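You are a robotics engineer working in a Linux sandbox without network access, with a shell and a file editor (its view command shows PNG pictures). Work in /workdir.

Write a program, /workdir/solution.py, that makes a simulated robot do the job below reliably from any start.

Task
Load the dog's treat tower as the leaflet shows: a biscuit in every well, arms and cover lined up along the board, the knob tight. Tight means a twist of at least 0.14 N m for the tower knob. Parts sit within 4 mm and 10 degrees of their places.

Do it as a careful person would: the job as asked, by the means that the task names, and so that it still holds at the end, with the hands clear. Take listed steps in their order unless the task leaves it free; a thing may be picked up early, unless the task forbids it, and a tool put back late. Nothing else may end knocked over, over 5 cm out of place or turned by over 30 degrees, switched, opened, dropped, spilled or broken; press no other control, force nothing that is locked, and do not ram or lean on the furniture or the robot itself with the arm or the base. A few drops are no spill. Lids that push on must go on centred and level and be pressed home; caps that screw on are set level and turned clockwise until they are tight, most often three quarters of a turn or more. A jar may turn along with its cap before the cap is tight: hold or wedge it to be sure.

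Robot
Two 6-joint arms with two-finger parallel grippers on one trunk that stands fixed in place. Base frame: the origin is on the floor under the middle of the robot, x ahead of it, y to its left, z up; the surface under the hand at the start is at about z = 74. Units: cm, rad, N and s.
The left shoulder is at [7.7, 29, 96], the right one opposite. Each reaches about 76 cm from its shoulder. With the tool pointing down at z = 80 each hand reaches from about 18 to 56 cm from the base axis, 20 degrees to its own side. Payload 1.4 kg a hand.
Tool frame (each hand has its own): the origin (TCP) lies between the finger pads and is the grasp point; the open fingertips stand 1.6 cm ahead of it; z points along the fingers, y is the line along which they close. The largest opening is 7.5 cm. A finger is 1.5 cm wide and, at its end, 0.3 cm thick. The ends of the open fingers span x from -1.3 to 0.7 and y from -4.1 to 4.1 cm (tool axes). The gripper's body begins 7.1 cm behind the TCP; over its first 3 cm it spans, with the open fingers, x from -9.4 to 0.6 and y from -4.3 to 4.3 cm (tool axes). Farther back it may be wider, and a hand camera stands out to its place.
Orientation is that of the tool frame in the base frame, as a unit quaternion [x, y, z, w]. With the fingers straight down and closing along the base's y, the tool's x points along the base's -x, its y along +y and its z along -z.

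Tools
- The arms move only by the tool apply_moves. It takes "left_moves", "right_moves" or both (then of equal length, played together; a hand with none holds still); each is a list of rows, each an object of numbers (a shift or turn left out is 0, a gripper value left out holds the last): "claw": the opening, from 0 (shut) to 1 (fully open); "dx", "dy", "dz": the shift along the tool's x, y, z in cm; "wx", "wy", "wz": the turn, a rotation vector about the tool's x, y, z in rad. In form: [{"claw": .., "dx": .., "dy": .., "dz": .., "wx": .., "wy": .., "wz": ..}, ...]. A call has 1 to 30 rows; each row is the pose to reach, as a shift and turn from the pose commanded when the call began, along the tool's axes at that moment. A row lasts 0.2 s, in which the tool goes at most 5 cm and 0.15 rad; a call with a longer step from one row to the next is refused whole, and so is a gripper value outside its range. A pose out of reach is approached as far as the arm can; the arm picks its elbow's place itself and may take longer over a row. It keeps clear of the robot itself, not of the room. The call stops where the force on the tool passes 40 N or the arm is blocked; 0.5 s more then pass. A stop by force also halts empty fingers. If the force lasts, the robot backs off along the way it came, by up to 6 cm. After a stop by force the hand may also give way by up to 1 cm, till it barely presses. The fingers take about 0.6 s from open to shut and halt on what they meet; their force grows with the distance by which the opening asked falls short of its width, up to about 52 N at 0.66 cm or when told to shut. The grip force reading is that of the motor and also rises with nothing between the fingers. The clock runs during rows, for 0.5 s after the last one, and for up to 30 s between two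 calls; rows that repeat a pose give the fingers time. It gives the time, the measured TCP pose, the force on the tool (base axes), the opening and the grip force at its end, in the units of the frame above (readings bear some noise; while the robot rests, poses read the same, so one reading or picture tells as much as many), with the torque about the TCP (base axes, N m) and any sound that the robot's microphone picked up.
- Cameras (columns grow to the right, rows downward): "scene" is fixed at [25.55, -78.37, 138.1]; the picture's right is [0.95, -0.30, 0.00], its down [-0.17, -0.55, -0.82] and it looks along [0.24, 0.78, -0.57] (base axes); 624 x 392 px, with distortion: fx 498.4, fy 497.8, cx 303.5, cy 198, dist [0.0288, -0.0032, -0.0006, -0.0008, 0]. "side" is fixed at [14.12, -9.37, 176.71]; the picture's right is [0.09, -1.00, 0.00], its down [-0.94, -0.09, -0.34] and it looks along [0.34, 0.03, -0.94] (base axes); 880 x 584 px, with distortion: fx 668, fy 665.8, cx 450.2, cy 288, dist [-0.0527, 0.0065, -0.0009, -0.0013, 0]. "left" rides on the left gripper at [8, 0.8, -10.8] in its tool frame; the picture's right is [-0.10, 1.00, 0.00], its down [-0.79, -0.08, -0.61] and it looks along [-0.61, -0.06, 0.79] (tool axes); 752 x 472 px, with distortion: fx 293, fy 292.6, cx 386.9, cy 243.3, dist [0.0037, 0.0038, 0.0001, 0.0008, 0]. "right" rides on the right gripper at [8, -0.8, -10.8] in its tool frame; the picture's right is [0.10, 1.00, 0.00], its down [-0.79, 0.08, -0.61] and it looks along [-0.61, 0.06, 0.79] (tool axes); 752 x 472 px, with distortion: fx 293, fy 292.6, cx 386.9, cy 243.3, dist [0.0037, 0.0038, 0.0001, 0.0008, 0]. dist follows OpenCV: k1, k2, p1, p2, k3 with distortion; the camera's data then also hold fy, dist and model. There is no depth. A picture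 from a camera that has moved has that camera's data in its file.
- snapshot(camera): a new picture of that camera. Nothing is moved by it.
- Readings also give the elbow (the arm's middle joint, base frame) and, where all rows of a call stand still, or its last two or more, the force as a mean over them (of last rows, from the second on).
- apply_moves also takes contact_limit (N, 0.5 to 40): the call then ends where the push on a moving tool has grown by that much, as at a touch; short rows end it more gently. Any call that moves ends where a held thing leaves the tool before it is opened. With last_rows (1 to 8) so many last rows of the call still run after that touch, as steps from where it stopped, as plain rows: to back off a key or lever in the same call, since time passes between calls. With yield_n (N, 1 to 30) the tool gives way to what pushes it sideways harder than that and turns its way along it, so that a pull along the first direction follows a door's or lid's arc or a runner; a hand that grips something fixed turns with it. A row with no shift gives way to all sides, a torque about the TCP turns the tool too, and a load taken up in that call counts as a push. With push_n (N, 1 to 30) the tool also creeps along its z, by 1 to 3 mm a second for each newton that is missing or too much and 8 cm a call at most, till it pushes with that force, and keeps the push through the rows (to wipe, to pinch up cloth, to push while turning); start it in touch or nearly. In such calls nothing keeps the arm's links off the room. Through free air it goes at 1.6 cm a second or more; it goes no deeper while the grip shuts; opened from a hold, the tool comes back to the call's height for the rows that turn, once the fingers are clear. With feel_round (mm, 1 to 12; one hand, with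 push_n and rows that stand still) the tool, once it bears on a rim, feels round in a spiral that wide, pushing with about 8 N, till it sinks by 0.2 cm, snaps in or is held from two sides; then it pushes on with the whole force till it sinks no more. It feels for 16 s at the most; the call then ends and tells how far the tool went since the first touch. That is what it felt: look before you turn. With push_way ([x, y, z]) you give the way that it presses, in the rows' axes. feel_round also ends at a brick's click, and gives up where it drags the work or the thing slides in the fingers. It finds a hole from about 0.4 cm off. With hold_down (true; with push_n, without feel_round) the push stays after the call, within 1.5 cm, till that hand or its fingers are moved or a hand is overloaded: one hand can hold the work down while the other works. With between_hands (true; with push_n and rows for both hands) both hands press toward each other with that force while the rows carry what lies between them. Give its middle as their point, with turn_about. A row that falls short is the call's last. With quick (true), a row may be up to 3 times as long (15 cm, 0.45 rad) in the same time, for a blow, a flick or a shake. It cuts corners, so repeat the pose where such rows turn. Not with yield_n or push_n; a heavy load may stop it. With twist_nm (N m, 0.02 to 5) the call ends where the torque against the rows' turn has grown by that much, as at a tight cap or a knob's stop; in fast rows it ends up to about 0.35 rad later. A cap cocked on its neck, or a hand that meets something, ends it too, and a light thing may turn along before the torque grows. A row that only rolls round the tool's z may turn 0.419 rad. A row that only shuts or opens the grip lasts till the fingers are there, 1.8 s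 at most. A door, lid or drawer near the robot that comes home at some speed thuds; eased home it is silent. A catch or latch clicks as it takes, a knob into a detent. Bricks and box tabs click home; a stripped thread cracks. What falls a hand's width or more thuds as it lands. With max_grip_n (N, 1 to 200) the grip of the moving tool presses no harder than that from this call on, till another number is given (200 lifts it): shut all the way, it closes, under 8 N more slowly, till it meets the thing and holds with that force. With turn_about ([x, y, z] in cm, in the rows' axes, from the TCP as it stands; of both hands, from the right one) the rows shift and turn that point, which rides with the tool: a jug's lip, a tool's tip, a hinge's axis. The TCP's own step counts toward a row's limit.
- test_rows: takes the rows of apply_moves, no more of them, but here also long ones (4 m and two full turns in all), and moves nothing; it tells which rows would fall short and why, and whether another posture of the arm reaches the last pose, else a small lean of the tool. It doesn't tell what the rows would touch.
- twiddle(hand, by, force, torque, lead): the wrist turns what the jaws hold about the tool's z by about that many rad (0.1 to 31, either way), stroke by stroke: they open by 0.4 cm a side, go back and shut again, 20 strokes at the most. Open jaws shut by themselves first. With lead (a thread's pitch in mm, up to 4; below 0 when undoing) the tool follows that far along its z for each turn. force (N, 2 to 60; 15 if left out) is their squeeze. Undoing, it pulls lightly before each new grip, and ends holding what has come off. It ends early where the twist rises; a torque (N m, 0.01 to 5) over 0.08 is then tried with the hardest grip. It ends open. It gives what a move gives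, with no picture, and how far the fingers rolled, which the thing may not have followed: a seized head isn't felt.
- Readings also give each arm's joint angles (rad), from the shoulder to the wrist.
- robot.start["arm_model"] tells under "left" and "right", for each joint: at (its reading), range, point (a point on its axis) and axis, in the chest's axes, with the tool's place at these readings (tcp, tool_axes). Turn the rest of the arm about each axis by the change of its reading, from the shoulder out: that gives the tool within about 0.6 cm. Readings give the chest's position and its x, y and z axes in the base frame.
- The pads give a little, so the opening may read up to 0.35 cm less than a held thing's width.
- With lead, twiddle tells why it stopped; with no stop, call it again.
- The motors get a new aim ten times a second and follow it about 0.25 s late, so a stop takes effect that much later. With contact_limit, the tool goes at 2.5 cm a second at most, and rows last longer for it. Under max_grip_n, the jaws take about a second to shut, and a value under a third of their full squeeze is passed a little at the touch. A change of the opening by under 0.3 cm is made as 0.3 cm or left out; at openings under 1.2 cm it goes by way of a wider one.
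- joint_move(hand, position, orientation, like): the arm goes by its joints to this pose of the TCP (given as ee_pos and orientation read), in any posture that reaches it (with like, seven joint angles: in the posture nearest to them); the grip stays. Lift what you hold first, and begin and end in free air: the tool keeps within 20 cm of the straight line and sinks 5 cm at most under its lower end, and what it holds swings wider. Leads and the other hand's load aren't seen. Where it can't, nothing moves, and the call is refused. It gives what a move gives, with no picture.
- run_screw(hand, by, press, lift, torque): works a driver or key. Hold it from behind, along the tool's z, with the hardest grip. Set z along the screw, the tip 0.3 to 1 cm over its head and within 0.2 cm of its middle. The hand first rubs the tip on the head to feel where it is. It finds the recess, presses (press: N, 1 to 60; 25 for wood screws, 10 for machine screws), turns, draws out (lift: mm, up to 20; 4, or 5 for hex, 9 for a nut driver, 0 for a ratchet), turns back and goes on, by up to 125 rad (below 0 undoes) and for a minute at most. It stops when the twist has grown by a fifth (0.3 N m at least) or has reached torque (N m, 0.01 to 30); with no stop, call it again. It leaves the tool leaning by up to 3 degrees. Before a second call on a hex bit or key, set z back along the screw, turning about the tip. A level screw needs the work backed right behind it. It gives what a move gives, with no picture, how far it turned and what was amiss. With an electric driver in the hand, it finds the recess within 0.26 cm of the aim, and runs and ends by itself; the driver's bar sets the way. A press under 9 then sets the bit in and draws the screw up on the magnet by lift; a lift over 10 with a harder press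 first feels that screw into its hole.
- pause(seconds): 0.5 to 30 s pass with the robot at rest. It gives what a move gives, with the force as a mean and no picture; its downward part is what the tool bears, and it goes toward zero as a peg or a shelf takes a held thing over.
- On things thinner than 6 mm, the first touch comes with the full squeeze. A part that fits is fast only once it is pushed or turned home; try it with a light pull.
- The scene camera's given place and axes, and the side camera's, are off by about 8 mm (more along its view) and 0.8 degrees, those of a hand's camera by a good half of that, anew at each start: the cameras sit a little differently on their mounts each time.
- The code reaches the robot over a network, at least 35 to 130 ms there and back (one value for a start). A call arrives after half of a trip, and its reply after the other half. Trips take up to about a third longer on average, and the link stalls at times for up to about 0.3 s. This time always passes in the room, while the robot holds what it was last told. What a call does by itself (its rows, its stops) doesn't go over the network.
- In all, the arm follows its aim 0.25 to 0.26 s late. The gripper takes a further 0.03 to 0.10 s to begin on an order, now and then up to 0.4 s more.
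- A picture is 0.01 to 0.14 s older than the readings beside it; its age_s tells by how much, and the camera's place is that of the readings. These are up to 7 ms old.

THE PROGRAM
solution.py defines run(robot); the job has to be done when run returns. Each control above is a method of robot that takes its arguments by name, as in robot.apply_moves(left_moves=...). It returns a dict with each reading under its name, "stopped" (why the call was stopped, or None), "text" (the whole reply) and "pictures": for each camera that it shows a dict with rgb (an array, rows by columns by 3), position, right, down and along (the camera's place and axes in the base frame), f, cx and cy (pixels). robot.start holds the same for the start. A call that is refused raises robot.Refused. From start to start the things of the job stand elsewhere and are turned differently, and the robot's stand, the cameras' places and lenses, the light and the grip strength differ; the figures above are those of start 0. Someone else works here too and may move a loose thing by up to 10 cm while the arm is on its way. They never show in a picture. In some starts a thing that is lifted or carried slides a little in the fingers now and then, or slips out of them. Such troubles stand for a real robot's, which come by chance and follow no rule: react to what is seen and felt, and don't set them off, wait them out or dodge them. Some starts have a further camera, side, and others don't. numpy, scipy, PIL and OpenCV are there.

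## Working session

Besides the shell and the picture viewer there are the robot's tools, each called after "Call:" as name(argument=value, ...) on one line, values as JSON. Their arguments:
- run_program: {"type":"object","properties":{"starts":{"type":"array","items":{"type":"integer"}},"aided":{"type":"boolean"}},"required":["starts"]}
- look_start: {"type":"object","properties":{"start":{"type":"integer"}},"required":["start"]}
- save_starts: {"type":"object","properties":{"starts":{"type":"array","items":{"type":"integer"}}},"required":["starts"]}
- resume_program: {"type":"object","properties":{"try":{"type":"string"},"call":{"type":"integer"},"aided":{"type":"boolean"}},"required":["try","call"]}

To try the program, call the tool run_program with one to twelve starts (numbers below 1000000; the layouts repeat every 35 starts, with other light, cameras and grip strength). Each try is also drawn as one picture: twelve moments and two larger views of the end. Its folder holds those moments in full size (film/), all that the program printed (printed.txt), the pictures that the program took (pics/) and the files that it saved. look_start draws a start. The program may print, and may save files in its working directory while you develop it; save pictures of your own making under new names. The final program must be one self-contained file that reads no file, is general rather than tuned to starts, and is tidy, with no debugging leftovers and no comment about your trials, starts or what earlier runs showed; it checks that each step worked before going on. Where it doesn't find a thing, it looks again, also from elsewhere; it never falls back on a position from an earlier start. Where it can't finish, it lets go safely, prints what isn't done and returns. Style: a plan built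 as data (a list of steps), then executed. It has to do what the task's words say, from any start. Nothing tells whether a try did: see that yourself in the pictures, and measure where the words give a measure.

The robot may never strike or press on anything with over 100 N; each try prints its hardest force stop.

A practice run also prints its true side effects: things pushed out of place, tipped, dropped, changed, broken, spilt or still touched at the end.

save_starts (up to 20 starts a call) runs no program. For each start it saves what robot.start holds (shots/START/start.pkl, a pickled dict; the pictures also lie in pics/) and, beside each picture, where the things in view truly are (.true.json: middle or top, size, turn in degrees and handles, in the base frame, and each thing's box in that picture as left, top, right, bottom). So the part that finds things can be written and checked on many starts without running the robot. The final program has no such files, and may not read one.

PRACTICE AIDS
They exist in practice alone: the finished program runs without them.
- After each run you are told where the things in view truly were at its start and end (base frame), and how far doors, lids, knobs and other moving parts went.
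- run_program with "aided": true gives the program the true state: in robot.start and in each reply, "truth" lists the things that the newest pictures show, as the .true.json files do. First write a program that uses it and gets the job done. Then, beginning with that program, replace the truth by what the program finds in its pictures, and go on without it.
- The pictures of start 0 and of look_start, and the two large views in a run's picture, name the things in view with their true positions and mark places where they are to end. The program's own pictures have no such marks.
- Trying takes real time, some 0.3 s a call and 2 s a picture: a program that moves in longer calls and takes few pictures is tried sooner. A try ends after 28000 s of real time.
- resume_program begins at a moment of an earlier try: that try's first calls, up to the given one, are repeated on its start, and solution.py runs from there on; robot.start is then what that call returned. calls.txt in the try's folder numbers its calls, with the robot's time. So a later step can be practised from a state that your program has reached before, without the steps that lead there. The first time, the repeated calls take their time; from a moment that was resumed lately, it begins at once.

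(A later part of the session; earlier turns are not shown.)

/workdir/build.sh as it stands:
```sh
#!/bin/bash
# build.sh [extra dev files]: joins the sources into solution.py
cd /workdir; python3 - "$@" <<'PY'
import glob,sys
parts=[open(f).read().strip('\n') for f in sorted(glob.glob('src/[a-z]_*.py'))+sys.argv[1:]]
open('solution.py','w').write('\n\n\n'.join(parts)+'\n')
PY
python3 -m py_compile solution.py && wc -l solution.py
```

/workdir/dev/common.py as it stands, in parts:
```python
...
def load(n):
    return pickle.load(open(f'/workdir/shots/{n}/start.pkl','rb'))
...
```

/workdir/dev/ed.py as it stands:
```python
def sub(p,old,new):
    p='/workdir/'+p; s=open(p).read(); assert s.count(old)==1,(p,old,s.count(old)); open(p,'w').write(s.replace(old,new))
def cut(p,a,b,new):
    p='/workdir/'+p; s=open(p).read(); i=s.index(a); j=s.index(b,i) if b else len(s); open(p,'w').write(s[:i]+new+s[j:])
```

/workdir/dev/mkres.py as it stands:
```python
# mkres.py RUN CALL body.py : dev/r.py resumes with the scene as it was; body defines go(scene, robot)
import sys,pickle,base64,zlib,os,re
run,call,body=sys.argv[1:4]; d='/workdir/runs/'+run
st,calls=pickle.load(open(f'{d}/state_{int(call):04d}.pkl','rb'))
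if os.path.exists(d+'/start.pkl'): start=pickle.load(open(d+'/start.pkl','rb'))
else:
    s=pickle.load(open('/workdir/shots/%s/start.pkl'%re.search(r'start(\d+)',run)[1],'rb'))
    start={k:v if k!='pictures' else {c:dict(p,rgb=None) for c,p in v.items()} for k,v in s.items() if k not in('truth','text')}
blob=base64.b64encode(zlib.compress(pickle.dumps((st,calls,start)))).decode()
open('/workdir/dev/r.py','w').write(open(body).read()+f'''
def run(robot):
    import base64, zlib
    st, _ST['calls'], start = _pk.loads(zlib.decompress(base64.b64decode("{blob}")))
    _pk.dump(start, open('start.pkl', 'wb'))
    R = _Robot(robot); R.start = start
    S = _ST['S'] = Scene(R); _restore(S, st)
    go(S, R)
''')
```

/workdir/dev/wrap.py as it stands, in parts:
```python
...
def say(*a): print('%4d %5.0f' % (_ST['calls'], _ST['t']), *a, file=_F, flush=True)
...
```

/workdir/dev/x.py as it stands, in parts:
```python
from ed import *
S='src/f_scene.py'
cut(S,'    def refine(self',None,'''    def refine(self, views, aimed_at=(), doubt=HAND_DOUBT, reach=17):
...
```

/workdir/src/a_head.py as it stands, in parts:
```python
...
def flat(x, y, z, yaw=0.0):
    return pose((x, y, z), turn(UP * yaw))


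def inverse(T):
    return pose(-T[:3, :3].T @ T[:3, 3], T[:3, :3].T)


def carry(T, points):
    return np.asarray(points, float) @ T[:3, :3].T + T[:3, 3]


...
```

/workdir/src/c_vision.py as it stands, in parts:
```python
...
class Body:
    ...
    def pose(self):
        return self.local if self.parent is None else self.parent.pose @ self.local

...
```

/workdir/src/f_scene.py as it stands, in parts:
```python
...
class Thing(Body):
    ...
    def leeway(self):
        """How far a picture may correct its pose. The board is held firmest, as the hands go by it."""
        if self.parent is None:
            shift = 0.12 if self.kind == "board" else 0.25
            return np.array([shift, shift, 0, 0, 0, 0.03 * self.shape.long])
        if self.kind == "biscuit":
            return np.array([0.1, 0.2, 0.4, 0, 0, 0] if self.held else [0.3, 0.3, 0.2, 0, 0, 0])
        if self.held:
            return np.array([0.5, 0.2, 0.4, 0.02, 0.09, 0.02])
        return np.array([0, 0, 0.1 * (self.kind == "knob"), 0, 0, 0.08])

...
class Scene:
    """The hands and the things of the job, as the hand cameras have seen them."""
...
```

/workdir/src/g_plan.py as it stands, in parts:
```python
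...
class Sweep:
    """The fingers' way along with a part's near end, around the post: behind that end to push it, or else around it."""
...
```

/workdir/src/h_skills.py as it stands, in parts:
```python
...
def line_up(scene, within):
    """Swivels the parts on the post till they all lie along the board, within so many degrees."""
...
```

```bash
cd /workdir/dev && python - <<'E'
from ed import *
sub('src/f_scene.py','[0.1, 0.2, 0.4, 0, 0, 0] if self.held','[0.18, 0.2, 0.4, 0, 0, 0] if self.held')
E
cat > ends2.py <<'E'
# how each biscuit's offset from its well (radial, tangential; in the arm's frame) and the arm's turn develop
import pickle,glob,sys,numpy as np
for run in sys.argv[1:]:
    d='/workdir/runs/'+run; got={}
    for f in sorted(glob.glob(d+'/looks/*.pkl')):
        tr=pickle.load(open(f,'rb'))[4]; B=[x for x in tr if 'board' in x['name']]
        for i,c in enumerate(('blue','yellow','green')):
          for b in [x for x in tr if x['name'].startswith(c) and B]:
            dy=(b['yaw']-B[0]['yaw']+90)%180-90
            a=np.radians(B[0]['yaw']+dy); R=np.array([[np.cos(a),np.sin(a)],[-np.sin(a),np.cos(a)]])
            for x in tr:
              if x['name'].startswith('dog') and abs(x['centre'][2]-(78.5,80.9,83.4)[i])<0.15:
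                p=R@(np.array(x['centre'][:2])-b['centre'][:2]); k=(i,int(np.sign(p[0])))
                if np.hypot(*(p*k[1]-(6.8,0)))<0.7: got.setdefault(k,[]).append((int(f[-7:-4]),*(p*k[1]-(6.8,0)),dy))
    print(run)
    for k,v in sorted(got.items()):
        o=[v[0]]
        for r in v[1:]:
            if np.hypot(r[1]-o[-1][1],r[2]-o[-1][2])>0.15 or r is v[-1]: o.append(r)
        print('  ',k,*['%d:(%.2f %.2f|%d)'%r for r in o[:3]+o[3:][-2:]])
E
python ends2.py 046_start6 046_start5 046_start21 046_start12
```

```text
046_start6
   (0, -1) 68:(0.00 -0.02|0) 80:(-0.11 0.18|-12) 83:(0.01 -0.04|-4) 116:(0.10 -0.18|-2) 202:(0.01 -0.16|-1)
   (0, 1) 61:(0.00 0.08|0) 80:(0.05 0.41|-12) 83:(-0.00 0.26|-4) 192:(0.10 0.12|-1) 202:(0.10 0.14|-1)
   (1, -1) 92:(-0.10 -0.23|1) 146:(-0.00 -0.12|0) 202:(0.00 0.02|0)
   (1, 1) 100:(0.10 -0.04|1) 114:(0.07 -0.20|9) 202:(0.01 -0.28|0)
   (2, -1) 130:(0.10 0.22|-2) 143:(-0.01 0.39|-6) 146:(0.00 0.20|-1) 202:(0.10 0.30|1)
   (2, 1) 123:(0.10 0.12|-2) 149:(0.11 0.28|0) 202:(0.10 0.20|1)
046_start5
   (0, -1) 20:(0.14 -0.03|1) 72:(0.23 -0.16|2) 147:(0.11 -0.08|0)
   (0, 1) 26:(0.03 -0.11|1) 42:(0.02 -0.36|9) 67:(0.00 -0.18|-1) 100:(0.00 -0.31|1) 147:(-0.01 -0.37|0)
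   (1, -1) 51:(0.31 -0.10|-1) 69:(0.28 -0.26|6) 147:(0.30 -0.20|0)
   (1, 1) 57:(0.02 0.02|-1) 69:(-0.01 -0.20|6) 147:(-0.00 -0.27|0)
   (2, -1) 79:(0.06 0.06|2) 99:(0.13 0.22|-1) 100:(0.14 -0.03|1) 110:(0.02 0.14|-2) 147:(0.02 0.14|-1)
   (2, 1) 85:(0.03 -0.13|2) 99:(-0.08 0.03|-1) 100:(0.02 -0.21|1) 110:(0.09 -0.36|-2) 147:(0.10 -0.26|-1)
046_start21
   (0, -1) 50:(-0.10 -0.17|-2) 84:(-0.14 -0.35|10) 184:(-0.11 -0.40|0)
   (0, 1) 56:(-0.10 -0.17|-2) 84:(-0.17 -0.45|10) 112:(-0.09 -0.30|0) 184:(-0.01 -0.41|0)
   (1, -1) 93:(0.12 -0.12|0) 110:(0.13 -0.41|9) 184:(0.09 -0.42|0)
   (1, 1) 99:(-0.04 0.19|0) 110:(-0.11 -0.14|9) 112:(-0.03 0.06|2) 184:(-0.06 -0.00|0)
   (2, -1) 120:(-0.03 0.29|0) 141:(-0.05 0.11|5) 184:(-0.14 0.09|1)
   (2, 1) 126:(0.15 0.07|0) 141:(0.08 -0.22|5) 184:(0.12 -0.25|1)
046_start12
   (0, -1) 35:(0.20 0.04|-1) 70:(0.22 0.29|-12) 179:(0.30 0.25|-1)
   (0, 1) 41:(0.11 -0.16|-1) 70:(0.04 0.14|-12) 72:(0.10 -0.08|0) 179:(0.11 -0.06|-1)
   (1, -1) 85:(0.20 -0.00|1) 98:(0.13 -0.27|9) 137:(0.13 -0.10|-4) 179:(0.20 -0.08|0)
   (1, 1) 79:(0.10 -0.00|1) 98:(0.03 -0.25|9) 179:(0.01 -0.28|0)
   (2, -1) 112:(0.11 -0.04|-2) 135:(0.03 0.13|-6) 179:(0.10 0.04|-1)
   (2, 1) 118:(-0.09 -0.05|-2) 179:(-0.19 -0.07|-1)
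```

```bash
cd /workdir && grep -E "STEP line_up|sweep" runs/046_start27/log.txt | head -8; grep -A3 "sweep push" runs/046_start27/log.txt | sed -n 6,9p | cut -c1-200; cd dev; cat > b52.py <<'E'
def go(S,R):
    def path(s): return [s.pose(y) for y in np.linspace(s.start,s.end,int(abs(s.end-s.start)/STEP)+2)]
    Sweep.path=path
    lk=Scene.look
    def look(S,*a):
        try: lk(S,*a)
        finally:
            tr=_ST['truth']; b=[x for x in tr if x['name'].startswith('blue')][0]
            say('  BIS',*[carry(inverse(flat(*b['centre'],np.radians(b['yaw']))),x['centre'])[:2] for x in tr if x['name'].startswith('dog') and x['centre'][2]>78])
    Scene.look=look
    line_up(S,3.0)
STEP=0.02
E
C=$(grep "STEP line_up" ../runs/046_start27/log.txt | sed -n 2p | awk '{print $1}'); echo $C; python mkres.py 046_start27 $C b52.py && cd .. && ./build.sh dev/wrap.py dev/r.py
```

```text
  56   103 STEP line_up 3.0
  56   103  sweep push right [-29.   0.  40.]
 150   260 STEP line_up 3.0
 150   260  sweep push left [221. 180.  40.]
 156   271  sweep gather 2 left [178. 180.  40.]
 173   296  sweep gather 2 left [174. 180.  40.]
 279   473 STEP line_up 3.0
 279   473  sweep push right [-31.   0.  40.]
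 150   260  sweep push left [221. 180.  40.]
 152   264  look 35 l d[-0.   0.3 -0.2  0.4  0.3 -0.1] board 0.82/90 yello 0.67/108 yaw 40.7/40 0.2s
 156   271  look 36 l d[ 0.   0.1  0.  -0.1  0.1  0. ] board 0.87/81 blue  0.93/62 yaw -7.5/-8 yello 0.72/111 yaw 3.5/3 0.1s
 156   271  sweep gather 2 left [178. 180.  40.]
150
1986 solution.py
```

```bash
cd /workdir; cat dev/b52.py; wc -l src/*.py; cat build.sh
```

```text
def go(S,R):
    def path(s): return [s.pose(y) for y in np.linspace(s.start,s.end,int(abs(s.end-s.start)/STEP)+2)]
    Sweep.path=path
    lk=Scene.look
    def look(S,*a):
        try: lk(S,*a)
        finally:
            tr=_ST['truth']; b=[x for x in tr if x['name'].startswith('blue')][0]
            say('  BIS',*[carry(inverse(flat(*b['centre'],np.radians(b['yaw']))),x['centre'])[:2] for x in tr if x['name'].startswith('dog') and x['centre'][2]>78])
    Scene.look=look
    line_up(S,3.0)
STEP=0.02
   83 src/a_head.py
  154 src/b_shapes.py
  286 src/c_vision.py
   77 src/d_arm.py
  244 src/e_hand.py
  280 src/f_scene.py
  232 src/g_plan.py
  443 src/h_skills.py
   45 src/z_main.py
 1844 total
#!/bin/bash
# build.sh [extra dev files]: joins the sources into solution.py
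cd /workdir; python3 - "$@" <<'PY'
import glob,sys
parts=[open(f).read().strip('\n') for f in sorted(glob.glob('src/[a-z]_*.py'))+sys.argv[1:]]
open('solution.py','w').write('\n\n\n'.join(parts)+'\n')
PY
python3 -m py_compile solution.py && wc -l solution.py
```

Call:
resume_program(try="046_start27", call=150, aided=true)

```text
start 27: the program ran to its end; ended at 297 s after 21 calls; force stops 0; side effects: none; picture: runs/049_start27/film.png
truly, at the start (base frame, cm): treat tower board middle [58.9, -8.9, 80.4], turned -82.0 degrees; blue swivel arm middle [39.6, -30.8, 75.2], turned 7.0 degrees; dog biscuit middle [45.1, 2.3, 74.7], turned 168.0 degrees; dog biscuit middle [44.0, -11.2, 74.7], turned 58.0 degrees; yellow swivel arm middle [55.7, 24.9, 75.2], turned 4.0 degrees; dog biscuit middle [59.7, 34.5, 74.7], turned -125.0 degrees; dog biscuit middle [44.0, 9.6, 74.7], turned 104.0 degrees; green swivel arm middle [72.1, -44.6, 75.2], turned 77.0 degrees; dog biscuit middle [37.0, 5.0, 74.7], turned 56.0 degrees; dog biscuit middle [39.8, -3.5, 74.7], turned 24.0 degrees; white swivel cover middle [57.5, 13.7, 74.7], turned 13.0 degrees; tower knob middle [41.9, -18.0, 75.2], turned -169.0 degrees
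truly, at the end (base frame, cm): treat tower board middle [58.9, -8.9, 80.4], turned -82.0 degrees; blue swivel arm middle [58.9, -8.9, 78.4], turned 96.0 degrees; dog biscuit middle [59.5, -15.6, 78.5], turned 176.0 degrees; dog biscuit middle [44.0, -11.2, 74.7], turned 58.0 degrees; yellow swivel arm middle [58.9, -8.9, 80.8], turned -83.0 degrees; dog biscuit middle [58.1, -2.1, 78.5], turned 172.0 degrees; dog biscuit middle [44.0, 9.6, 74.7], turned 104.0 degrees; green swivel arm middle [72.1, -44.6, 75.2], turned 77.0 degrees; dog biscuit middle [37.0, 5.0, 74.7], turned 56.0 degrees; dog biscuit middle [39.8, -3.5, 74.7], turned 24.0 degrees; white swivel cover middle [57.5, 13.7, 74.7], turned 13.0 degrees; tower knob middle [41.9, -18.0, 75.2], turned -169.0 degrees; treat tower leaflet middle [81.1, -3.9, 87.3], turned -92.0 degrees; scrap tray middle [48.0, -57.2, 75.1], turned -90.0 degrees; thumb nut middle [48.5, -75.0, 86.0], turned -90.0 degrees
```

```bash
cd /workdir; grep -E "BIS|look|sweep" runs/049*/log.txt | cut -c1-260; cat src/a_head.py src/g_plan.py
```

```text
 150     0  sweep push left [221. 180.  40.]
 152   264  look 1 l d[-0.   0.3 -0.2  0.5  0.2  0. ] board 0.83/91 yello 0.74/108 yaw 40.7/40 0.1s
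 152   264   BIS [-6.73  0.24] [6.87 0.04]
 157   278  look 2 l d[ 0.   0.   0.  -0.1  0.2 -0. ] board 0.84/82 blue  0.87/53 yaw -0.8/-1 yello 0.79/111 yaw 4.7/5 0.1s
 157   278   BIS [-6.72  0.22] [6.86 0.06]
 157   278  sweep gather 1 left [185. 180.  40.]
 159   282  look 3 l d[-0.   0.2 -0.2  0.2  0.4 -0.2] board 0.79/86 yello 0.78/84 yaw 4.8/5 0.1s
 159   282   BIS [-6.72  0.22] [6.86 0.06]
 164   290  look 4 l d[-0.1 -0.1 -0.   0.  -0.  -0.1] board 0.68/216 0.1s
 164   290   BIS [-6.72  0.22] [6.86 0.06]
 171   297  look 5 l d[ 0.1  0.  -0.   0.1  0.1  0.1] board 0.80/82 blue  0.80/46 yaw -1.0/-2 yello 0.76/87 yaw -0.1/-1 0.1s
 171   297   BIS [-6.73  0.1 ] [6.85 0.08]
"""Loads the dog's treat tower: arm, two biscuits (three times), cover, knob."""
from functools import lru_cache

import cv2
import numpy as np
from scipy.optimize import least_squares
from scipy.spatial import ConvexHull
from scipy.spatial.transform import Rotation

# ---------------------------------------------------------------- sizes (cm)
TABLE = 74.0
BOARD_L, BOARD_W, BOARD_H, BOARD_CORNER = 28.0, 17.0, 3.25, 2.25
POST_R, POST_H, STUD_R, STUD_TOP = 0.79, 11.65, 0.38, 12.9
END_R, WAIST, WELL_AT, WELL_R, WELL_DEPTH, HOLE_R = 2.91, 4.0, 6.8, 2.0, 1.8, 0.84
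ARM_H, COVER_H = 2.4, 1.4
BISCUIT_R, BISCUIT_H = 1.48, 1.43
KNOB_R, KNOB_H = 1.95, 2.35
FULL_GAP = 7.5
UP = np.array([0.0, 0.0, 1.0])
TURNS = np.radians(np.arange(0, 360, 10))


# ---------------------------------------------------------------- poses
def turn(v):
    return cv2.Rodrigues(np.asarray(v, float))[0]


def turn_vector(R):
    return Rotation.from_matrix(R).as_rotvec()


def pose(p=(0, 0, 0), R=np.eye(3)):
    T = np.eye(4)
    T[:3, :3], T[:3, 3] = R, p
    return T


def flat(x, y, z, yaw=0.0):
    return pose((x, y, z), turn(UP * yaw))


def inverse(T):
    return pose(-T[:3, :3].T @ T[:3, 3], T[:3, :3].T)


def carry(T, points):
    return np.asarray(points, float) @ T[:3, :3].T + T[:3, 3]


def yaw_of(T):
    return np.arctan2(T[1, 0], T[0, 0])


def wrap(angle, period=2 * np.pi):
    return (angle + period / 2) % period - period / 2


def heading(yaw):
    return np.array([np.cos(yaw), np.sin(yaw), 0.0])


def length(v):
    return float(np.linalg.norm(v))


def twist(T, target):
    """The shift and the turn, in base axes, that lead from one pose to another."""
    return np.r_[target[:3, 3] - T[:3, 3], turn_vector(target[:3, :3] @ T[:3, :3].T)]


def twisted(T, step):
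    return pose(T[:3, 3] + step[:3], turn(step[3:]) @ T[:3, :3])


def shifted(T, shift):
    return pose(T[:3, 3] + shift, T[:3, :3])


def tool_pose(p, yaw, tilt):
    """Fingers down, closing level, and swung by tilt toward the heading yaw."""
    return pose(p, turn(UP * yaw) @ turn([0, -tilt, 0]) @ np.diag([-1.0, 1.0, -1.0]))


# ---------------------------------------------------------------- planning
TILTS = np.radians([15, 20, 25, 30, 35, 40, 45, 48, 51, 54])
TOWER_TILTS = np.radians(np.arange(25, 66, 5))
TIP = np.array([0.7, 0.0, 1.6])
HIGH = 92.5
STAND_EDGE = (14.5, 84.0)
TRAIL = 12.0
SKEW, CAGE = np.radians(30), 2 * END_R + 0.3
# For each kind of thing: the fingertips' height above its foot, and the tilt (degrees) that suits it.
HOLDS = {"arm": (0.3, 25), "cover": (0.3, 25), "biscuit": (0.35, 42), "knob": (0.7, 45)}
WIDTHS = {"arm": WAIST, "cover": WAIST, "biscuit": 3.0, "knob": 3.9}


def clearance(points, bodies):
    """How far points stay from the bodies, which are taken to reach down to the table."""
    least, points = 5.0, np.atleast_2d(points)
    for body in bodies:
        local = carry(inverse(body.pose), points)
        for solid in body.shape.solids:
            near = local[np.linalg.norm((local - solid.middle)[:, :2], axis=1) < solid.radius + 2.5]
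            if len(near):
                least = min(least, (near @ solid.uppers[:, :3].T + solid.uppers[:, 3]).max(1).min())
    return least


def pinch(point, tilt, yaw=0.0):
    """The tool's pose with the lowest corner of its fingertips at a point."""
    T = tool_pose(point, yaw, tilt)
    return shifted(T, -T[:3, :3] @ TIP)


def shortfall(margin, least, ample):
    return np.inf if margin < least else 4 * max(0.0, 1 - margin / ample) ** 2


def strain(hand, T, lift=0.0):
    """The cost of reaching a pose, and the one above it."""
    room = hand.room(T)
    return shortfall(min(room, hand.room(shifted(T, UP * lift))) if lift and room > 0 else room, 0.0, 0.3)


def body_gap(hand, T, gap):
    """How far the gripper stays outside the zones that the robot keeps free around its stand and its shoulder."""
    points = carry(hand.chain.forward(hand.angles(T)), gripper_points(gap, hand.sign)[1])
    stand = np.linalg.norm((points[:, ::2] - STAND_EDGE).clip(0), axis=1).min() - 2.4
    return min(stand, np.linalg.norm((points - hand.base)[:, :2], axis=1).min() - 8.5)


def crowding(hand, T, gap, bodies, touched=()):
    """The cost of the gripper's nearness to things; its fingers may come close to those that are touched."""
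    fingers, rest = (carry(T, points) for points in gripper_points(gap, hand.sign))
    near = clearance(fingers, [body for body in bodies if body not in touched])
    far = min(clearance(rest, bodies), rest[:, 2].min() - TABLE)
    return shortfall(near, 0.15, 0.8) + shortfall(far, 0.4, 2.0) + shortfall(body_gap(hand, T, gap), 0.0, 1.5)


def leaning(tilt, liked):
    return ((np.degrees(tilt) - liked) / 20) ** 2


def easiest(options, further):
    """The cheapest of (cost, option) pairs; the further cost is worked out only where it may matter."""
    least, best = np.inf, None
    for cost, option in sorted(options, key=lambda pair: pair[0]):
        if cost < least and (total := cost + further(option)) < least:
            least, best = total, option
    return least, best


def grips(thing):
    """Ways to hold a thing, each a cost and the tool's pose in the thing's frame."""
    height, liked = HOLDS[thing.kind]
    return [(leaning(tilt, liked), pinch((-0.3, 0, height), tilt)) for tilt in TILTS]


def openings(thing):
    return [round(WIDTHS[thing.kind] + more, 1) for more in (2.0, 1.2)]


def best_pick(scene, hand, thing, grip, at):
    """The cost of taking a thing that lies at a pose, and the turn and the opening to take it with."""
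    turns = np.arange(SYMMETRY[thing.kind]) * 2 * np.pi / SYMMETRY[thing.kind]
    costs = [(strain(hand, at @ flat(0, 0, 0, a) @ grip, 4.0), a) for a in turns]
    options = [(cost + 0.5 * i, (a, gap)) for cost, a in costs for i, gap in enumerate(openings(thing))]
    return easiest(options, lambda o: crowding(hand, at @ flat(0, 0, 0, o[0]) @ grip, o[1], scene.bodies(thing)))


class Goal:
    """Where a thing may be let go: poses in a body's frame (or the base's), each with its cost."""

    def __init__(self, body, lift, options):
        self.body, self.lift, self.options = body, lift, options

    def pose(self, local, lift=0.0):
        return shifted(self.body.pose @ local if self.body else local, UP * lift)

    def best(self, scene, hand, thing, grip):
        """The cost of bringing a thing here with a grip, and the pose to give it."""
        options = [(cost + strain(hand, self.pose(T) @ grip, self.lift), T) for cost, T in self.options]
        gap, touched = openings(thing)[1], [self.body] + [p for p in scene.things if p.parent is not None]
        return easiest(options, lambda T: crowding(hand, self.pose(T) @ grip, gap, scene.bodies(thing), touched))


def best_carry(scene, thing, goal, at=None):
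    """The cost of the best way to take a thing (and bring it to a goal), and its hand, grip, turn and opening."""
    picks = []
    for hand in scene.hands:
        for cost, grip in grips(thing):
            more, how = best_pick(scene, hand, thing, grip, thing.pose if at is None else at)
            if how:
                picks.append((cost + more, (hand, grip, *how)))
    return easiest(picks, lambda way: goal.best(scene, way[0], thing, way[1])[0] if goal else 0.0)


def room_at(scene, thing, T):
    """How far a thing that lay at a pose would be from the others."""
    rim = np.vstack([solid.points[::4] for solid in thing.shape.solids]) * (1, 1, 0)
    return clearance(carry(T, rim), scene.bodies(thing))


def free_spots(scene, thing, goal=None):
    """Bare places on the table, each with the cost of taking the thing from there on to a goal."""
    spots = [flat(x, y, TABLE, yaw) for x in range(30, 56, 5) for y in range(-30, 31, 5)
             for yaw in (TURNS[:18:3] if thing.shape.long else [0])]
    spots = [T for T in spots if T[0, 3] > 34 * thing.shape.long and room_at(scene, thing, T) > 2.0]
    costs = [best_carry(scene, thing, goal, T)[0] if goal else 0.0 for T in spots]
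    turns = TURNS[::18] if thing.shape.long else TURNS[::2]
    return Goal(None, 3.0, [(cost, T @ flat(0, 0, 0, yaw)) for cost, T in zip(costs, spots) if cost < np.inf
                            for yaw in turns])


def trailed(T, way, distance):
    """Where a part comes to lie when its end at -x is drawn so far toward a heading."""
    yaw = way + np.pi + 2 * np.arctan(np.tan(wrap(yaw_of(T) - way - np.pi) / 2) * np.exp(-distance / TRAIL))
    return flat(*(carry(T, (-WELL_AT, 0, 0)) + heading(way) * distance + heading(yaw) * WELL_AT), yaw)


def best_drag(scene, part):
    """The cost of the best way to draw a part to where it can be taken, and its hand, first pose, shift and outcome."""
    options = []
    for hand in scene.hands:
        for T in (part.pose, part.pose @ flat(0, 0, 0, np.pi)):
            end = carry(T, (-WELL_AT, 0, part.shape.height - 0.9))
            poses = [(leaning(tilt, 40), pinch(end, tilt, hand.outward(end))) for tilt in TILTS]
            cost, first = easiest(poses, lambda P: strain(hand, P, 3.0) + crowding(hand, P, 0.0, scene.bodies(part)))
            options += [(cost + 0.2 * distance, (hand, first, T, hand.outward(end) + np.pi + aside, distance))
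                        for aside in np.linspace(-0.8, 0.8, 5) for distance in (5, 8, 11, 14)]

    def further(option):
        hand, first, T, way, distance = option
        if min(room_at(scene, part, trailed(T, way, d)) for d in np.linspace(2, distance, 5)) < 0.8:
            return np.inf
        last = shifted(first, heading(way) * distance)
        return (strain(hand, last, 3.0) + crowding(hand, last, 0.0, scene.bodies(part))
                + best_carry(scene, part, None, trailed(T, way, distance))[0])

    return easiest(options, further)


def askew(part):
    return wrap(yaw_of(part.local), np.pi)


class Sweep:
    """The fingers' way along with a part's near end, around the post: behind that end to push it, or else around it."""

    def __init__(self, scene, hand, height, start, end, tilt, pushing):
        self.scene, self.hand, self.height, self.start, self.end, self.tilt = scene, hand, height, start, end, tilt
        self.way = np.sign(end - start) * pushing
        self.gap = 0.0 if pushing else FULL_GAP

    def pose(self, yaw, back=0.0):
        T = self.scene.board.pose @ flat(0, 0, self.height, yaw)
        centre = carry(T, (-WELL_AT, 0, 0))
        skew = wrap(self.hand.outward(centre) - yaw_of(T))
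        around, toward = yaw_of(T) + (np.array([0, skew]) if skew * self.way < 0 else np.clip([skew, skew], -SKEW, SKEW))
        tips = carry(flat(*centre, around), (-back, self.way * (END_R + 0.45), 0))
        return pinch(tips - 0.35 * heading(toward), self.tilt, toward)

    def entry(self):
        """Where the fingers come down, clear of the part."""
        return self.pose(self.start - 0.2 * self.way, 0.0 if self.way else END_R)

    def path(self):
        return [self.pose(yaw) for yaw in np.linspace(self.start, self.end, int(abs(self.end - self.start) / 0.09) + 2)]


def best_sweep(scene, height, yaw, pushed=None):
    """The best way, if there is any, to bring what lies at a turn in line."""
    sweeps = [Sweep(scene, hand, height, start, end, tilt, pushed is not None)
              for hand in scene.hands for end in (0, np.pi) for tilt in TOWER_TILTS
              for start in (end + wrap(yaw - end), end + wrap(yaw + np.pi - end)) if abs(start - end) < 2.2]
    options = [(leaning(s.tilt, 42) + 0.5 * abs(s.start - s.end)
                + max(strain(s.hand, T, 3.0) for T in (s.entry(), s.pose(s.start), s.pose(s.end))), s) for s in sweeps]
    touched = [thing for thing in scene.things if thing.parent is not None] + [scene.board]

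    def further(s):
        landing = crowding(s.hand, s.entry(), s.gap, scene.bodies(), [scene.board, pushed] if pushed else touched)
        return max(landing, *(crowding(s.hand, T, s.gap, scene.bodies(), touched) for T in s.path()[::-4]))

    return easiest(options, further)[1]


def best_gather(scene, layers):
    """The best way to bring several parts in line at once, if their ends fit between the fingers."""
    turns = np.array([askew(part) for part in layers])
    if np.ptp(turns) > 0.35 or np.abs(turns).max() > 0.45:
        return None
    return best_sweep(scene, layers[0].local[2, 3] + layers[0].shape.height / 2, (turns.min() + turns.max()) / 2)


class Stroke:
    """The fingers' way around the knob on the post, clockwise through an arc that faces the hand's shoulder."""

    def __init__(self, scene, hand, tilt, arc):
        self.knob, self.hand, self.tilt, self.arc = scene.parts["knob"], hand, tilt, arc

    def pose(self, turned):
        yaw = self.hand.outward(self.knob.place) + self.arc / 2 - turned
        return flat(*self.knob.place, yaw) @ pinch((-0.3, 0, HOLDS["knob"][0]), self.tilt)

    def path(self, start, end):
        return [self.pose(turned) for turned in np.linspace(start, end, int(abs(end - start) / 0.07) + 3)[1:]]


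def best_stroke(scene):
    """The cost of the best way to turn the knob, and that way."""
    strokes = [Stroke(scene, hand, tilt, arc) for hand in scene.hands for tilt in TOWER_TILTS
               for arc in np.radians([90, 75, 60, 45, 30])]
    options = [(leaning(s.tilt, 42) + 5 / s.arc + max(strain(s.hand, s.pose(t), 3.0) for t in (0, s.arc)), s) for s in strokes]
    gap, touched = openings(scene.parts["knob"])[0], [scene.board, scene.post, *scene.parts.values()]
    return easiest(options, lambda s: max(crowding(s.hand, T, gap, scene.bodies(), touched) for T in s.path(0, s.arc)[::-4]))
```

```bash
cd /workdir; cat src/h_skills.py src/z_main.py
```

```text
# ---------------------------------------------------------------- getting about
UNDER_PALM = 8.3
MOST_TURNS = 10
TIGHT = 0.5  # N m as read, well above what the joints' friction adds to the reading
NUDGES = (0.05, 0.2, -0.1, 0.05, 0.33, -0.23)  # where to try for a hole, as a picture may misjudge its distance


def within_reach(hand, T):
    """The pose, moved toward the shoulder or away from it as far as the arm needs."""
    inward = -heading(hand.outward(T[:3, 3]))
    nearby = (shifted(T, inward * d) for d in sorted(np.arange(-8, 9, 0.5), key=abs))
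    return next((near for near in nearby if hand.room(near) > 0.02), T)


def above(hand, T, height):
    return within_reach(hand, shifted(T, UP * max(0.0, height)))


def rise(hand, height):
    hand.move(above(hand, hand.tool.pose, height), free=False)


def fly(hand, target, gap=None):
    """Up to the height for carrying, across, and down to a pose."""
    hand.forget()
    if hand.adrift:
        rise(hand, HIGH - hand.tool.place[2])
        hand.synchronise()
    start = hand.tool.pose
    corners = [start, above(hand, start, HIGH - start[2, 3]), above(hand, target, HIGH - target[2, 3]), target]
    legs = [eased(a, b) for a, b in zip(corners, corners[1:]) if length(twist(a, b)) > 0.05]
    hand.follow([T for leg in legs for T in leg] or [target], gap)


def park(hand):
    if length(hand.tool.place - station(hand, PARK)[:3, 3]) > 3:
        fly(hand, station(hand, PARK))


def travel(scene, hand, target, gap=None):
    """Flies a hand to a pose, once the other has made room."""
    for other in scene.hands:
        if other is not hand:
            park(other)
    fly(hand, target, gap)


def check(scene, hand, fixed, *others):
    """Looks with a hand, and makes sure that a thing still is where the plan took it to be."""
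    was = fixed.pose
    scene.look(hand, fixed, *others)
    if length(twist(fixed.pose, was) * (1, 1, 1, 0, 0, 10 * fixed.shape.long)) > 1.3:
        raise Trouble(f"the {fixed.name} has been moved")


def confirm(scene, hand, *things):
    """Makes sure that things are on the tower, by a look from where the hand is or else from other places."""
    for place in LOOKOUTS[1:3]:
        try:
            return scene.look(hand, scene.board, *things)
        except Trouble:
            travel(scene, hand, station(hand, place), place[5])
    scene.look(hand, scene.board, *things)


def tour(scene, hand):
    """Takes a picture from each of a hand's lookouts."""
    shots = []
    for place in LOOKOUTS:
        travel(scene, hand, station(hand, place), place[5])
        shots.append(Shot(hand, hand.picture()))
    return shots


def survey(scene):
    """Looks the table over with both hands."""
    if not scene.calibrate([shot for hand in scene.hands for shot in tour(scene, hand)]):
        for hand in scene.hands:
            hand.adjust(np.zeros(6))
        raise Trouble("the pictures of the board don't agree")


def find_missing(scene):
    """Looks the table over again with each free hand, till all things are found."""
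    shots = []
    for hand in scene.hands:
        missing = [thing for thing in scene.things if not thing.known]
        if missing and not hand.held:
            shots += tour(scene, hand)
            scene.refine(shots)
            scene.locate(missing, shots)


# ---------------------------------------------------------------- handling
def take(scene, thing, hand, grip, yaw, gap):
    """Picks a thing up from where it lies."""
    yaw += yaw_of(thing.pose)
    thing.face(yaw)
    travel(scene, hand, above(hand, thing.pose @ grip, 6.0), gap)
    check(scene, hand, thing)
    hand.move(shifted(thing.pose @ grip, 0.2 * UP), free=False, pace=2.0)
    check(scene, hand, thing)
    hand.settle(thing.pose @ grip, across=0.15, height=0.15)
    if length(twist(hand.tool.pose, thing.pose @ grip)[:3]) > 0.5:
        thing.known = False
        raise Trouble(f"the fingers don't get around the {thing.name}")
    if thing.kind == "biscuit":
        hand.grip_lightly(WIDTHS[thing.kind])
    else:
        hand.grip(WIDTHS[thing.kind] - 1.0)
    if not (-0.22 < hand.gap - WIDTHS[thing.kind] < 0.3 and hand.squeeze > 0.6):
        thing.known = False
        hand.grip(gap)
        raise Trouble(f"the fingers missed the {thing.name}")
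    centre = carry(inverse(hand.tool.pose), thing.place) * (1, 0, 1)
    thing.lay(flat(*carry(hand.tool.pose, centre), yaw_of(hand.tool.pose) + np.pi), hand.tool)
    hand.held = thing
    rise(hand, 4.0)


def drag(scene, part):
    """Draws a part nearer, with shut fingertips on one of its ends."""
    _, way = best_drag(scene, part)
    if way is None:
        raise Trouble(f"no hand reaches the {part.name}")
    hand, first, T, toward, distance = way
    local = inverse(part.pose) @ first
    travel(scene, hand, above(hand, first, 6.0), 0.0)
    check(scene, hand, part)
    first = part.pose @ local
    hand.move(shifted(first, 1.4 * UP), pace=2.0)
    hand.settle(shifted(first, 1.4 * UP), across=0.4, angle=0.04)
    hand.move(first, free=False)
    hand.move(shifted(first, heading(toward) * distance), free=False, pace=1.5)
    part.lay(trailed(T, toward, distance))
    rise(hand, 8.0)
    scene.look(hand, part)


def fetch(scene, thing, goal):
    """Gets a thing into a hand that can bring it to a goal, if need be by way of another place on the table."""
    for _ in range(6):
        if not thing.known:
            raise Trouble(f"the {thing.name} is nowhere to be seen")
        hand = next((hand for hand in scene.hands if hand.held is thing), None)
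        if hand and goal.best(scene, hand, thing, inverse(thing.local))[0] < np.inf:
            return hand
        if hand:
            set_down(scene, hand, free_spots(scene, thing, goal))
        elif thing.shape.long and best_carry(scene, thing, None)[1] is None:
            drag(scene, thing)
        elif way := best_carry(scene, thing, goal)[1] or best_carry(scene, thing, free_spots(scene, thing, goal))[1]:
            take(scene, thing, *way)
        else:
            break
    raise Trouble(f"no hand can bring the {thing.name} to its place")


def hand_for(hand, T):
    """The tool's pose that puts the held thing at a pose."""
    return T @ inverse(hand.held.local)


def hover(scene, hand, goal, aside=0.0):
    """Carries the held thing to above a goal, or beside that; returns the pose that it is to have, in the goal's frame."""
    _, local = goal.best(scene, hand, hand.held, inverse(hand.held.local))
    if local is None:
        raise Trouble(f"the {hand.side} hand doesn't reach a place for the {hand.held.name}")
    over = hand_for(hand, goal.pose(local))
    poses = [above(hand, over @ pose((0, y, 0)), goal.lift + 2.5) for y in (aside, -aside)]
    travel(scene, hand, min(poses, key=lambda T: strain(hand, T) + crowding(hand, T, hand.gap, []) + T[0, 3]))
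    return local


def steer(scene, hand, goal, local, lift, across):
    """Corrects and looks in turn, till the held thing is seen so high above its pose at a goal."""
    angle = 0.012 if hand.held.shape.long else 0.025
    for _ in range(5):
        if length(twist(hand.held.pose, goal.pose(local, lift))[:3]) > 0.6:
            hand.move(hand_for(hand, goal.pose(local, lift)), pace=2.0)
        hand.settle(goal.pose(local, lift), across=0.8 * across, angle=angle, body=hand.held)
        check(scene, hand, scene.board, goal.body, hand.held)
        miss = twist(hand.held.pose, goal.pose(local, lift))
        if length(miss[:2]) < 1.5 * across and length(miss[3:5]) < 1.7 * angle and abs(miss[2]) < 0.35:
            return
    if length(miss[:2]) > 0.35:
        raise Trouble(f"the {hand.held.name} doesn't come to rest over its place")


def bring(scene, hand, goal, across):
    """Brings the held thing exactly above its goal; returns the pose that it is to have there.

    A long part hides what lies under it, so the first look is taken from the side.
    """
    local = hover(scene, hand, goal, 9.0 * hand.held.shape.long)
    check(scene, hand, scene.board, goal.body, hand.held)
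    if hand.held.shape.long:
        hand.move(within_reach(hand, hand_for(hand, goal.pose(local, goal.lift + 1.5))), pace=2.0)
        check(scene, hand, scene.board, hand.held)
    steer(scene, hand, goal, local, goal.lift, across)
    return local


def pecks(scene, hand, goal, rim, depth):
    """Dips the held thing onto a rim that its hole has to take in, and rubs it there; yields after each try."""
    for ahead in NUDGES:
        steer(scene, hand, goal, rim @ pose((ahead, 0, 0)), 0.45, 0.09)
        hand.dip(hand.held.place[2] - goal.pose(rim)[2, 3] + depth, sway=0.7)
        yield
        hand.dip(-1.5)


def sits(scene, hand, goal, local, depth):
    """Looks whether the held thing is centred, level, and at least so deep below a pose."""
    check(scene, hand, scene.board, hand.held)
    miss = twist(goal.pose(local), hand.held.pose)
    return length(miss[:2]) < (0.4 if hand.held.shape.long else 0.28) and length(miss[3:5]) < 0.04 and miss[2] < -depth


def let_go(hand, T, parent):
    thing, hand.held = hand.held, None
    thing.lay(T, parent)
    hand.grip(openings(thing)[1])


def set_down(scene, hand, spots):
    """Lays the held thing on the table."""
    T = hover(scene, hand, spots)
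    scene.look(hand)
    hand.move(hand_for(hand, shifted(T, 0.3 * UP)), free=False, pace=2.0)
    hand.settle(T, across=0.5, height=0.15, angle=0.04, body=hand.held)
    let_go(hand, flat(*hand.held.place[:2], TABLE, yaw_of(hand.held.pose)), None)
    rise(hand, 4.0)


def free_hands(scene, keep=True):
    """Opens fingers that are shut on the tower, and lays down what a hand holds, unless it is seen and to be kept."""
    for hand in scene.hands:
        thing = hand.held
        if thing is None:
            if hand.squeeze > 0.6 and hand.gap > 1:
                hand.grip(min(hand.gap + 2, FULL_GAP))
        elif not thing.known and hand.squeeze < 0.4:
            hand.lose()
        elif not (thing.known and keep):
            thing.local = thing.local if thing.known else thing.laid
            set_down(scene, hand, free_spots(scene, thing))
            thing.known = False


# ---------------------------------------------------------------- the steps
def slide_down(scene, hand, goal, local):
    """Gets the held part over the post's shoulder, and lowers it along the post to a pose."""
    part, rim = hand.held, shifted(local, UP * (POST_H - local[2, 3]))
    if not any(sits(scene, hand, goal, rim, 0.3) for _ in pecks(scene, hand, goal, rim, 0.9)):
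        raise Trouble(f"the {part.name} doesn't go onto the post")
    for _ in range(5):
        left = part.place[2] - goal.pose(local)[2, 3]
        if left > 0.4:
            hand.move(hand_for(hand, goal.pose(local, max(left - 3.0, -0.5))), free=False, pace=1.2)
    if not sits(scene, hand, goal, local, -0.9):
        raise Trouble(f"the {part.name} sticks on the post")


def thread(scene, name):
    """Slides an arm or the cover down the post."""
    part = scene.parts[name]
    seat = scene.top()
    release = max(seat, STUD_TOP - UNDER_PALM)
    goal = Goal(scene.board, STUD_TOP + 1.0 - release,
                [(0.5 * abs(wrap(yaw, np.pi)), flat(0, 0, release, yaw)) for yaw in TURNS])
    hand = scene.hands[0]
    if part.parent is not scene.board:
        hand = fetch(scene, part, goal)
        local = bring(scene, hand, goal, 0.14)
        slide_down(scene, hand, goal, local)
        let_go(hand, goal.pose(local, seat - release), scene.board)
        rise(hand, goal.lift)
    confirm(scene, hand, part)


def come_down(scene, sweep, layers):
    """Brings the fingers down beside the parts on the post, after a look at them from above."""
    hand, turns = sweep.hand, [askew(part) for part in layers]
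    over = above(hand, sweep.entry(), scene.top() + 3.0 - sweep.height)
    if length(twist(hand.tool.pose, over)) > 1.5:
        travel(scene, hand, over, sweep.gap)
        check(scene, hand, scene.board, *layers)
        if max(abs(wrap(askew(part) - was, np.pi)) for part, was in zip(layers, turns)) > 0.12:
            raise Trouble("the parts on the post have turned")
    hand.move(sweep.entry(), sweep.gap, pace=2.0)
    hand.settle(sweep.entry(), across=0.4, height=0.3, angle=0.04)
    return hand


def push_round(scene, part):
    """Swivels a part on the post with shut fingers till it is roughly in line."""
    sweep = best_sweep(scene, max(part.local[2, 3], BOARD_H + 0.9), askew(part), part)
    if sweep is None:
        raise Trouble(f"no hand can swivel the {part.name}")
    hand = come_down(scene, sweep, [part])
    hand.follow(sweep.path(), free=False)
    part.local = part.local @ flat(0, 0, 0, sweep.end - sweep.start)
    for below in scene.stack()[:scene.stack().index(part)][-1:]:
        below.local = below.local @ flat(0, 0, 0, np.clip(0.25 * (sweep.end - sweep.start), -0.16, 0.16))
    hand.move(shifted(sweep.pose(sweep.end - 0.15 * sweep.way), 5.0 * UP), free=False)
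    confirm(scene, hand, *scene.stack())


def gather(scene, sweep, layers):
    """Shuts the fingers around the ends of several parts at once, and brings them in line."""
    hand = come_down(scene, sweep, layers)
    hand.move(sweep.pose(sweep.start), free=False, pace=1.5)
    hand.grip(CAGE)
    hand.follow(sweep.path(), free=False)
    for part in layers:
        part.local = part.local @ flat(0, 0, 0, -askew(part))
    scene.look(hand, scene.board)
    hand.settle(sweep.pose(sweep.end), across=0.08, height=0.3, angle=0.04)
    hand.grip(2 * END_R - 0.15)
    hand.grip(FULL_GAP)
    hand.move(above(hand, sweep.pose(sweep.end, END_R), sum(part.shape.height for part in layers) + 1.8), free=False)
    confirm(scene, hand, *scene.stack())


def line_up(scene, within):
    """Swivels the parts on the post till they all lie along the board, within so many degrees."""
    stack = scene.stack()
    for allowed in np.radians(within + np.array([0, 0, 0, 0, 0.5, 1, 1.5, 2])):
        turns = np.array([askew(part) for part in stack])
        if np.abs(turns).max() < allowed:
            return
        lowest = int(np.argmax(np.abs(turns) >= allowed))
        layers = stack[max(0, lowest - (abs(turns[lowest]) > 0.09)):]
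        if sweep := best_gather(scene, layers):
            gather(scene, sweep, layers)
        else:
            push_round(scene, stack[np.abs(turns).argmax()])
    raise Trouble("the parts on the post don't stay in line")


def well(arm, end):
    return Goal(arm, 1.5, [(0.0, flat(end * WELL_AT, 0, ARM_H, yaw)) for yaw in TURNS])


def next_biscuit(scene, goal, other):
    """The biscuit in the hand, or else the one that suits a well best as against the other well."""
    loose = [b for b in scene.biscuits if b.held] or [b for b in scene.biscuits if b.known and b.parent is None]
    if not loose:
        raise Trouble("no biscuit is to be seen")
    return min(loose, key=lambda b: min(best_carry(scene, b, goal)[0], 50) - min(best_carry(scene, b, other)[0], 12))


def fill(scene, name, end):
    """Lays a biscuit into the middle of one of an arm's wells."""
    arm, hand = scene.parts[name], scene.hands[0]
    biscuit = scene.in_well(arm, end)
    if biscuit is None:
        goal = well(arm, end)
        biscuit = next_biscuit(scene, goal, well(arm, -end))
        hand = fetch(scene, biscuit, goal)
        local = bring(scene, hand, goal, 0.25)
        steer(scene, hand, goal, local, 0.0, 0.1)
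        let_go(hand, goal.pose(local, -WELL_DEPTH), arm)
        rise(hand, 5.0)
    try:
        confirm(scene, hand, biscuit)
    except Trouble:
        if scene.board.known:
            biscuit.lose()
        raise


def set_knob(scene):
    """Sets the knob level on the stud, where it sinks in by some millimetres, and stays so with the fingers open."""
    knob = scene.parts["knob"]
    if knob.parent is scene.board:
        return
    goal = Goal(scene.board, 0.5, [(0.0, flat(0, 0, STUD_TOP, yaw)) for yaw in TURNS])
    hand = fetch(scene, knob, goal)
    local = hover(scene, hand, goal)
    check(scene, hand, scene.board, knob)
    steer(scene, hand, goal, local, 1.0, 0.25)
    for _ in pecks(scene, hand, goal, local, 0.5):
        if sits(scene, hand, goal, local, 0.0):
            seated = knob.pose
            hand.grip(openings(knob)[1])
            knob.lay(seated, hand.tool)
            if sits(scene, hand, goal, local, 0.0):
                let_go(hand, goal.pose(local, -0.2), scene.board)
                rise(hand, 4.0)
                return
            hand.grip(WIDTHS["knob"] - 1.0)
    raise Trouble("the knob doesn't sink onto the stud")


def turn_knob(scene, stroke):
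    """Grips the knob and makes one stroke, in small steps if it is near the cover; says whether it is tight."""
    hand, knob = stroke.hand, stroke.knob
    check(scene, hand, scene.board, knob)
    hand.settle(stroke.pose(0), across=0.15, height=0.2)
    hand.grip(WIDTHS["knob"] - 1.0)
    if abs(hand.gap - WIDTHS["knob"]) > 0.3:
        raise Trouble("the fingers missed the knob")
    left = knob.local[2, 3] - scene.top()
    ends = np.linspace(0, stroke.arc, int(stroke.arc / (0.055 if left < 0.3 else 0.3)) + 2)
    for start, end in zip(ends, ends[1:]):
        hand.follow(stroke.path(start, end), free=False)
        if tight := hand.torque[2] > TIGHT:
            break
    hand.grip(openings(knob)[0])
    if tight and left > 0.45:
        raise Trouble("the knob jams above the cover")
    return tight


def tighten(scene):
    """Screws the knob down stroke by stroke, and makes sure that the parts haven't turned along."""
    _, stroke = best_stroke(scene)
    if stroke is None:
        raise Trouble("no hand can turn the knob")
    hand = stroke.hand
    travel(scene, hand, above(hand, stroke.pose(0), 4.0), openings(stroke.knob)[0])
    check(scene, hand, scene.board, stroke.knob)
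    hand.move(stroke.pose(0), pace=2.0)
    for _ in range(int(MOST_TURNS * 2 * np.pi / stroke.arc)):
        if turn_knob(scene, stroke):
            break
        hand.follow(stroke.path(stroke.arc, 0))
    else:
        raise Trouble("the knob doesn't get tight")
    travel(scene, hand, station(hand, LOOKOUTS[1]))
    confirm(scene, hand, *scene.parts.values())
    if any(abs(askew(part)) > np.radians(5.0 if part.kind == "cover" else 2.5) for part in scene.stack()):
        line_up(scene, 1.5)
        raise Trouble("the parts had turned with the knob")


def withdraw(scene):
    """Lets go safely, and takes both hands clear."""
    free_hands(scene, keep=False)
    for hand in scene.hands:
        park(hand)
# ---------------------------------------------------------------- the plan
PLAN = [
    ("look the table over", survey),
    ("blue arm onto the post", thread, "blue arm"),
    ("blue arm in line", line_up, 3.0),
    ("first biscuit into the blue arm", fill, "blue arm", 1),
    ("second biscuit into the blue arm", fill, "blue arm", -1),
    ("yellow arm onto the post", thread, "yellow arm"),
    ("yellow arm in line", line_up, 3.0),
    ("first biscuit into the yellow arm", fill, "yellow arm", 1),
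    ("second biscuit into the yellow arm", fill, "yellow arm", -1),
    ("green arm onto the post", thread, "green arm"),
    ("green arm in line", line_up, 3.0),
    ("first biscuit into the green arm", fill, "green arm", 1),
    ("second biscuit into the green arm", fill, "green arm", -1),
    ("cover onto the post", thread, "cover"),
    ("arms and cover in line", line_up, 1.5),
    ("knob onto the stud", set_knob),
    ("knob tight", tighten),
]
ATTEMPTS = 6


def attempt(scene, title, step, *details):
    """Carries out a step; after trouble it sorts itself out and begins the step again."""
    for _ in range(ATTEMPTS):
        try:
            if step not in (survey, withdraw):
                free_hands(scene)
                find_missing(scene)
            step(scene, *details)
            return True
        except (Trouble, scene.robot.Refused) as trouble:
            print(f"{title}: {trouble}")
    return False


def run(robot):
    scene = Scene(robot)
    steps = list(PLAN)
    while steps and attempt(scene, *steps[0]):
        steps.pop(0)
    if not attempt(scene, "hands clear", withdraw):
        steps.append(("hands clear",))
    print("Not done: " + ", ".join(step[0] for step in steps) if steps else "The treat tower is loaded.")
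```

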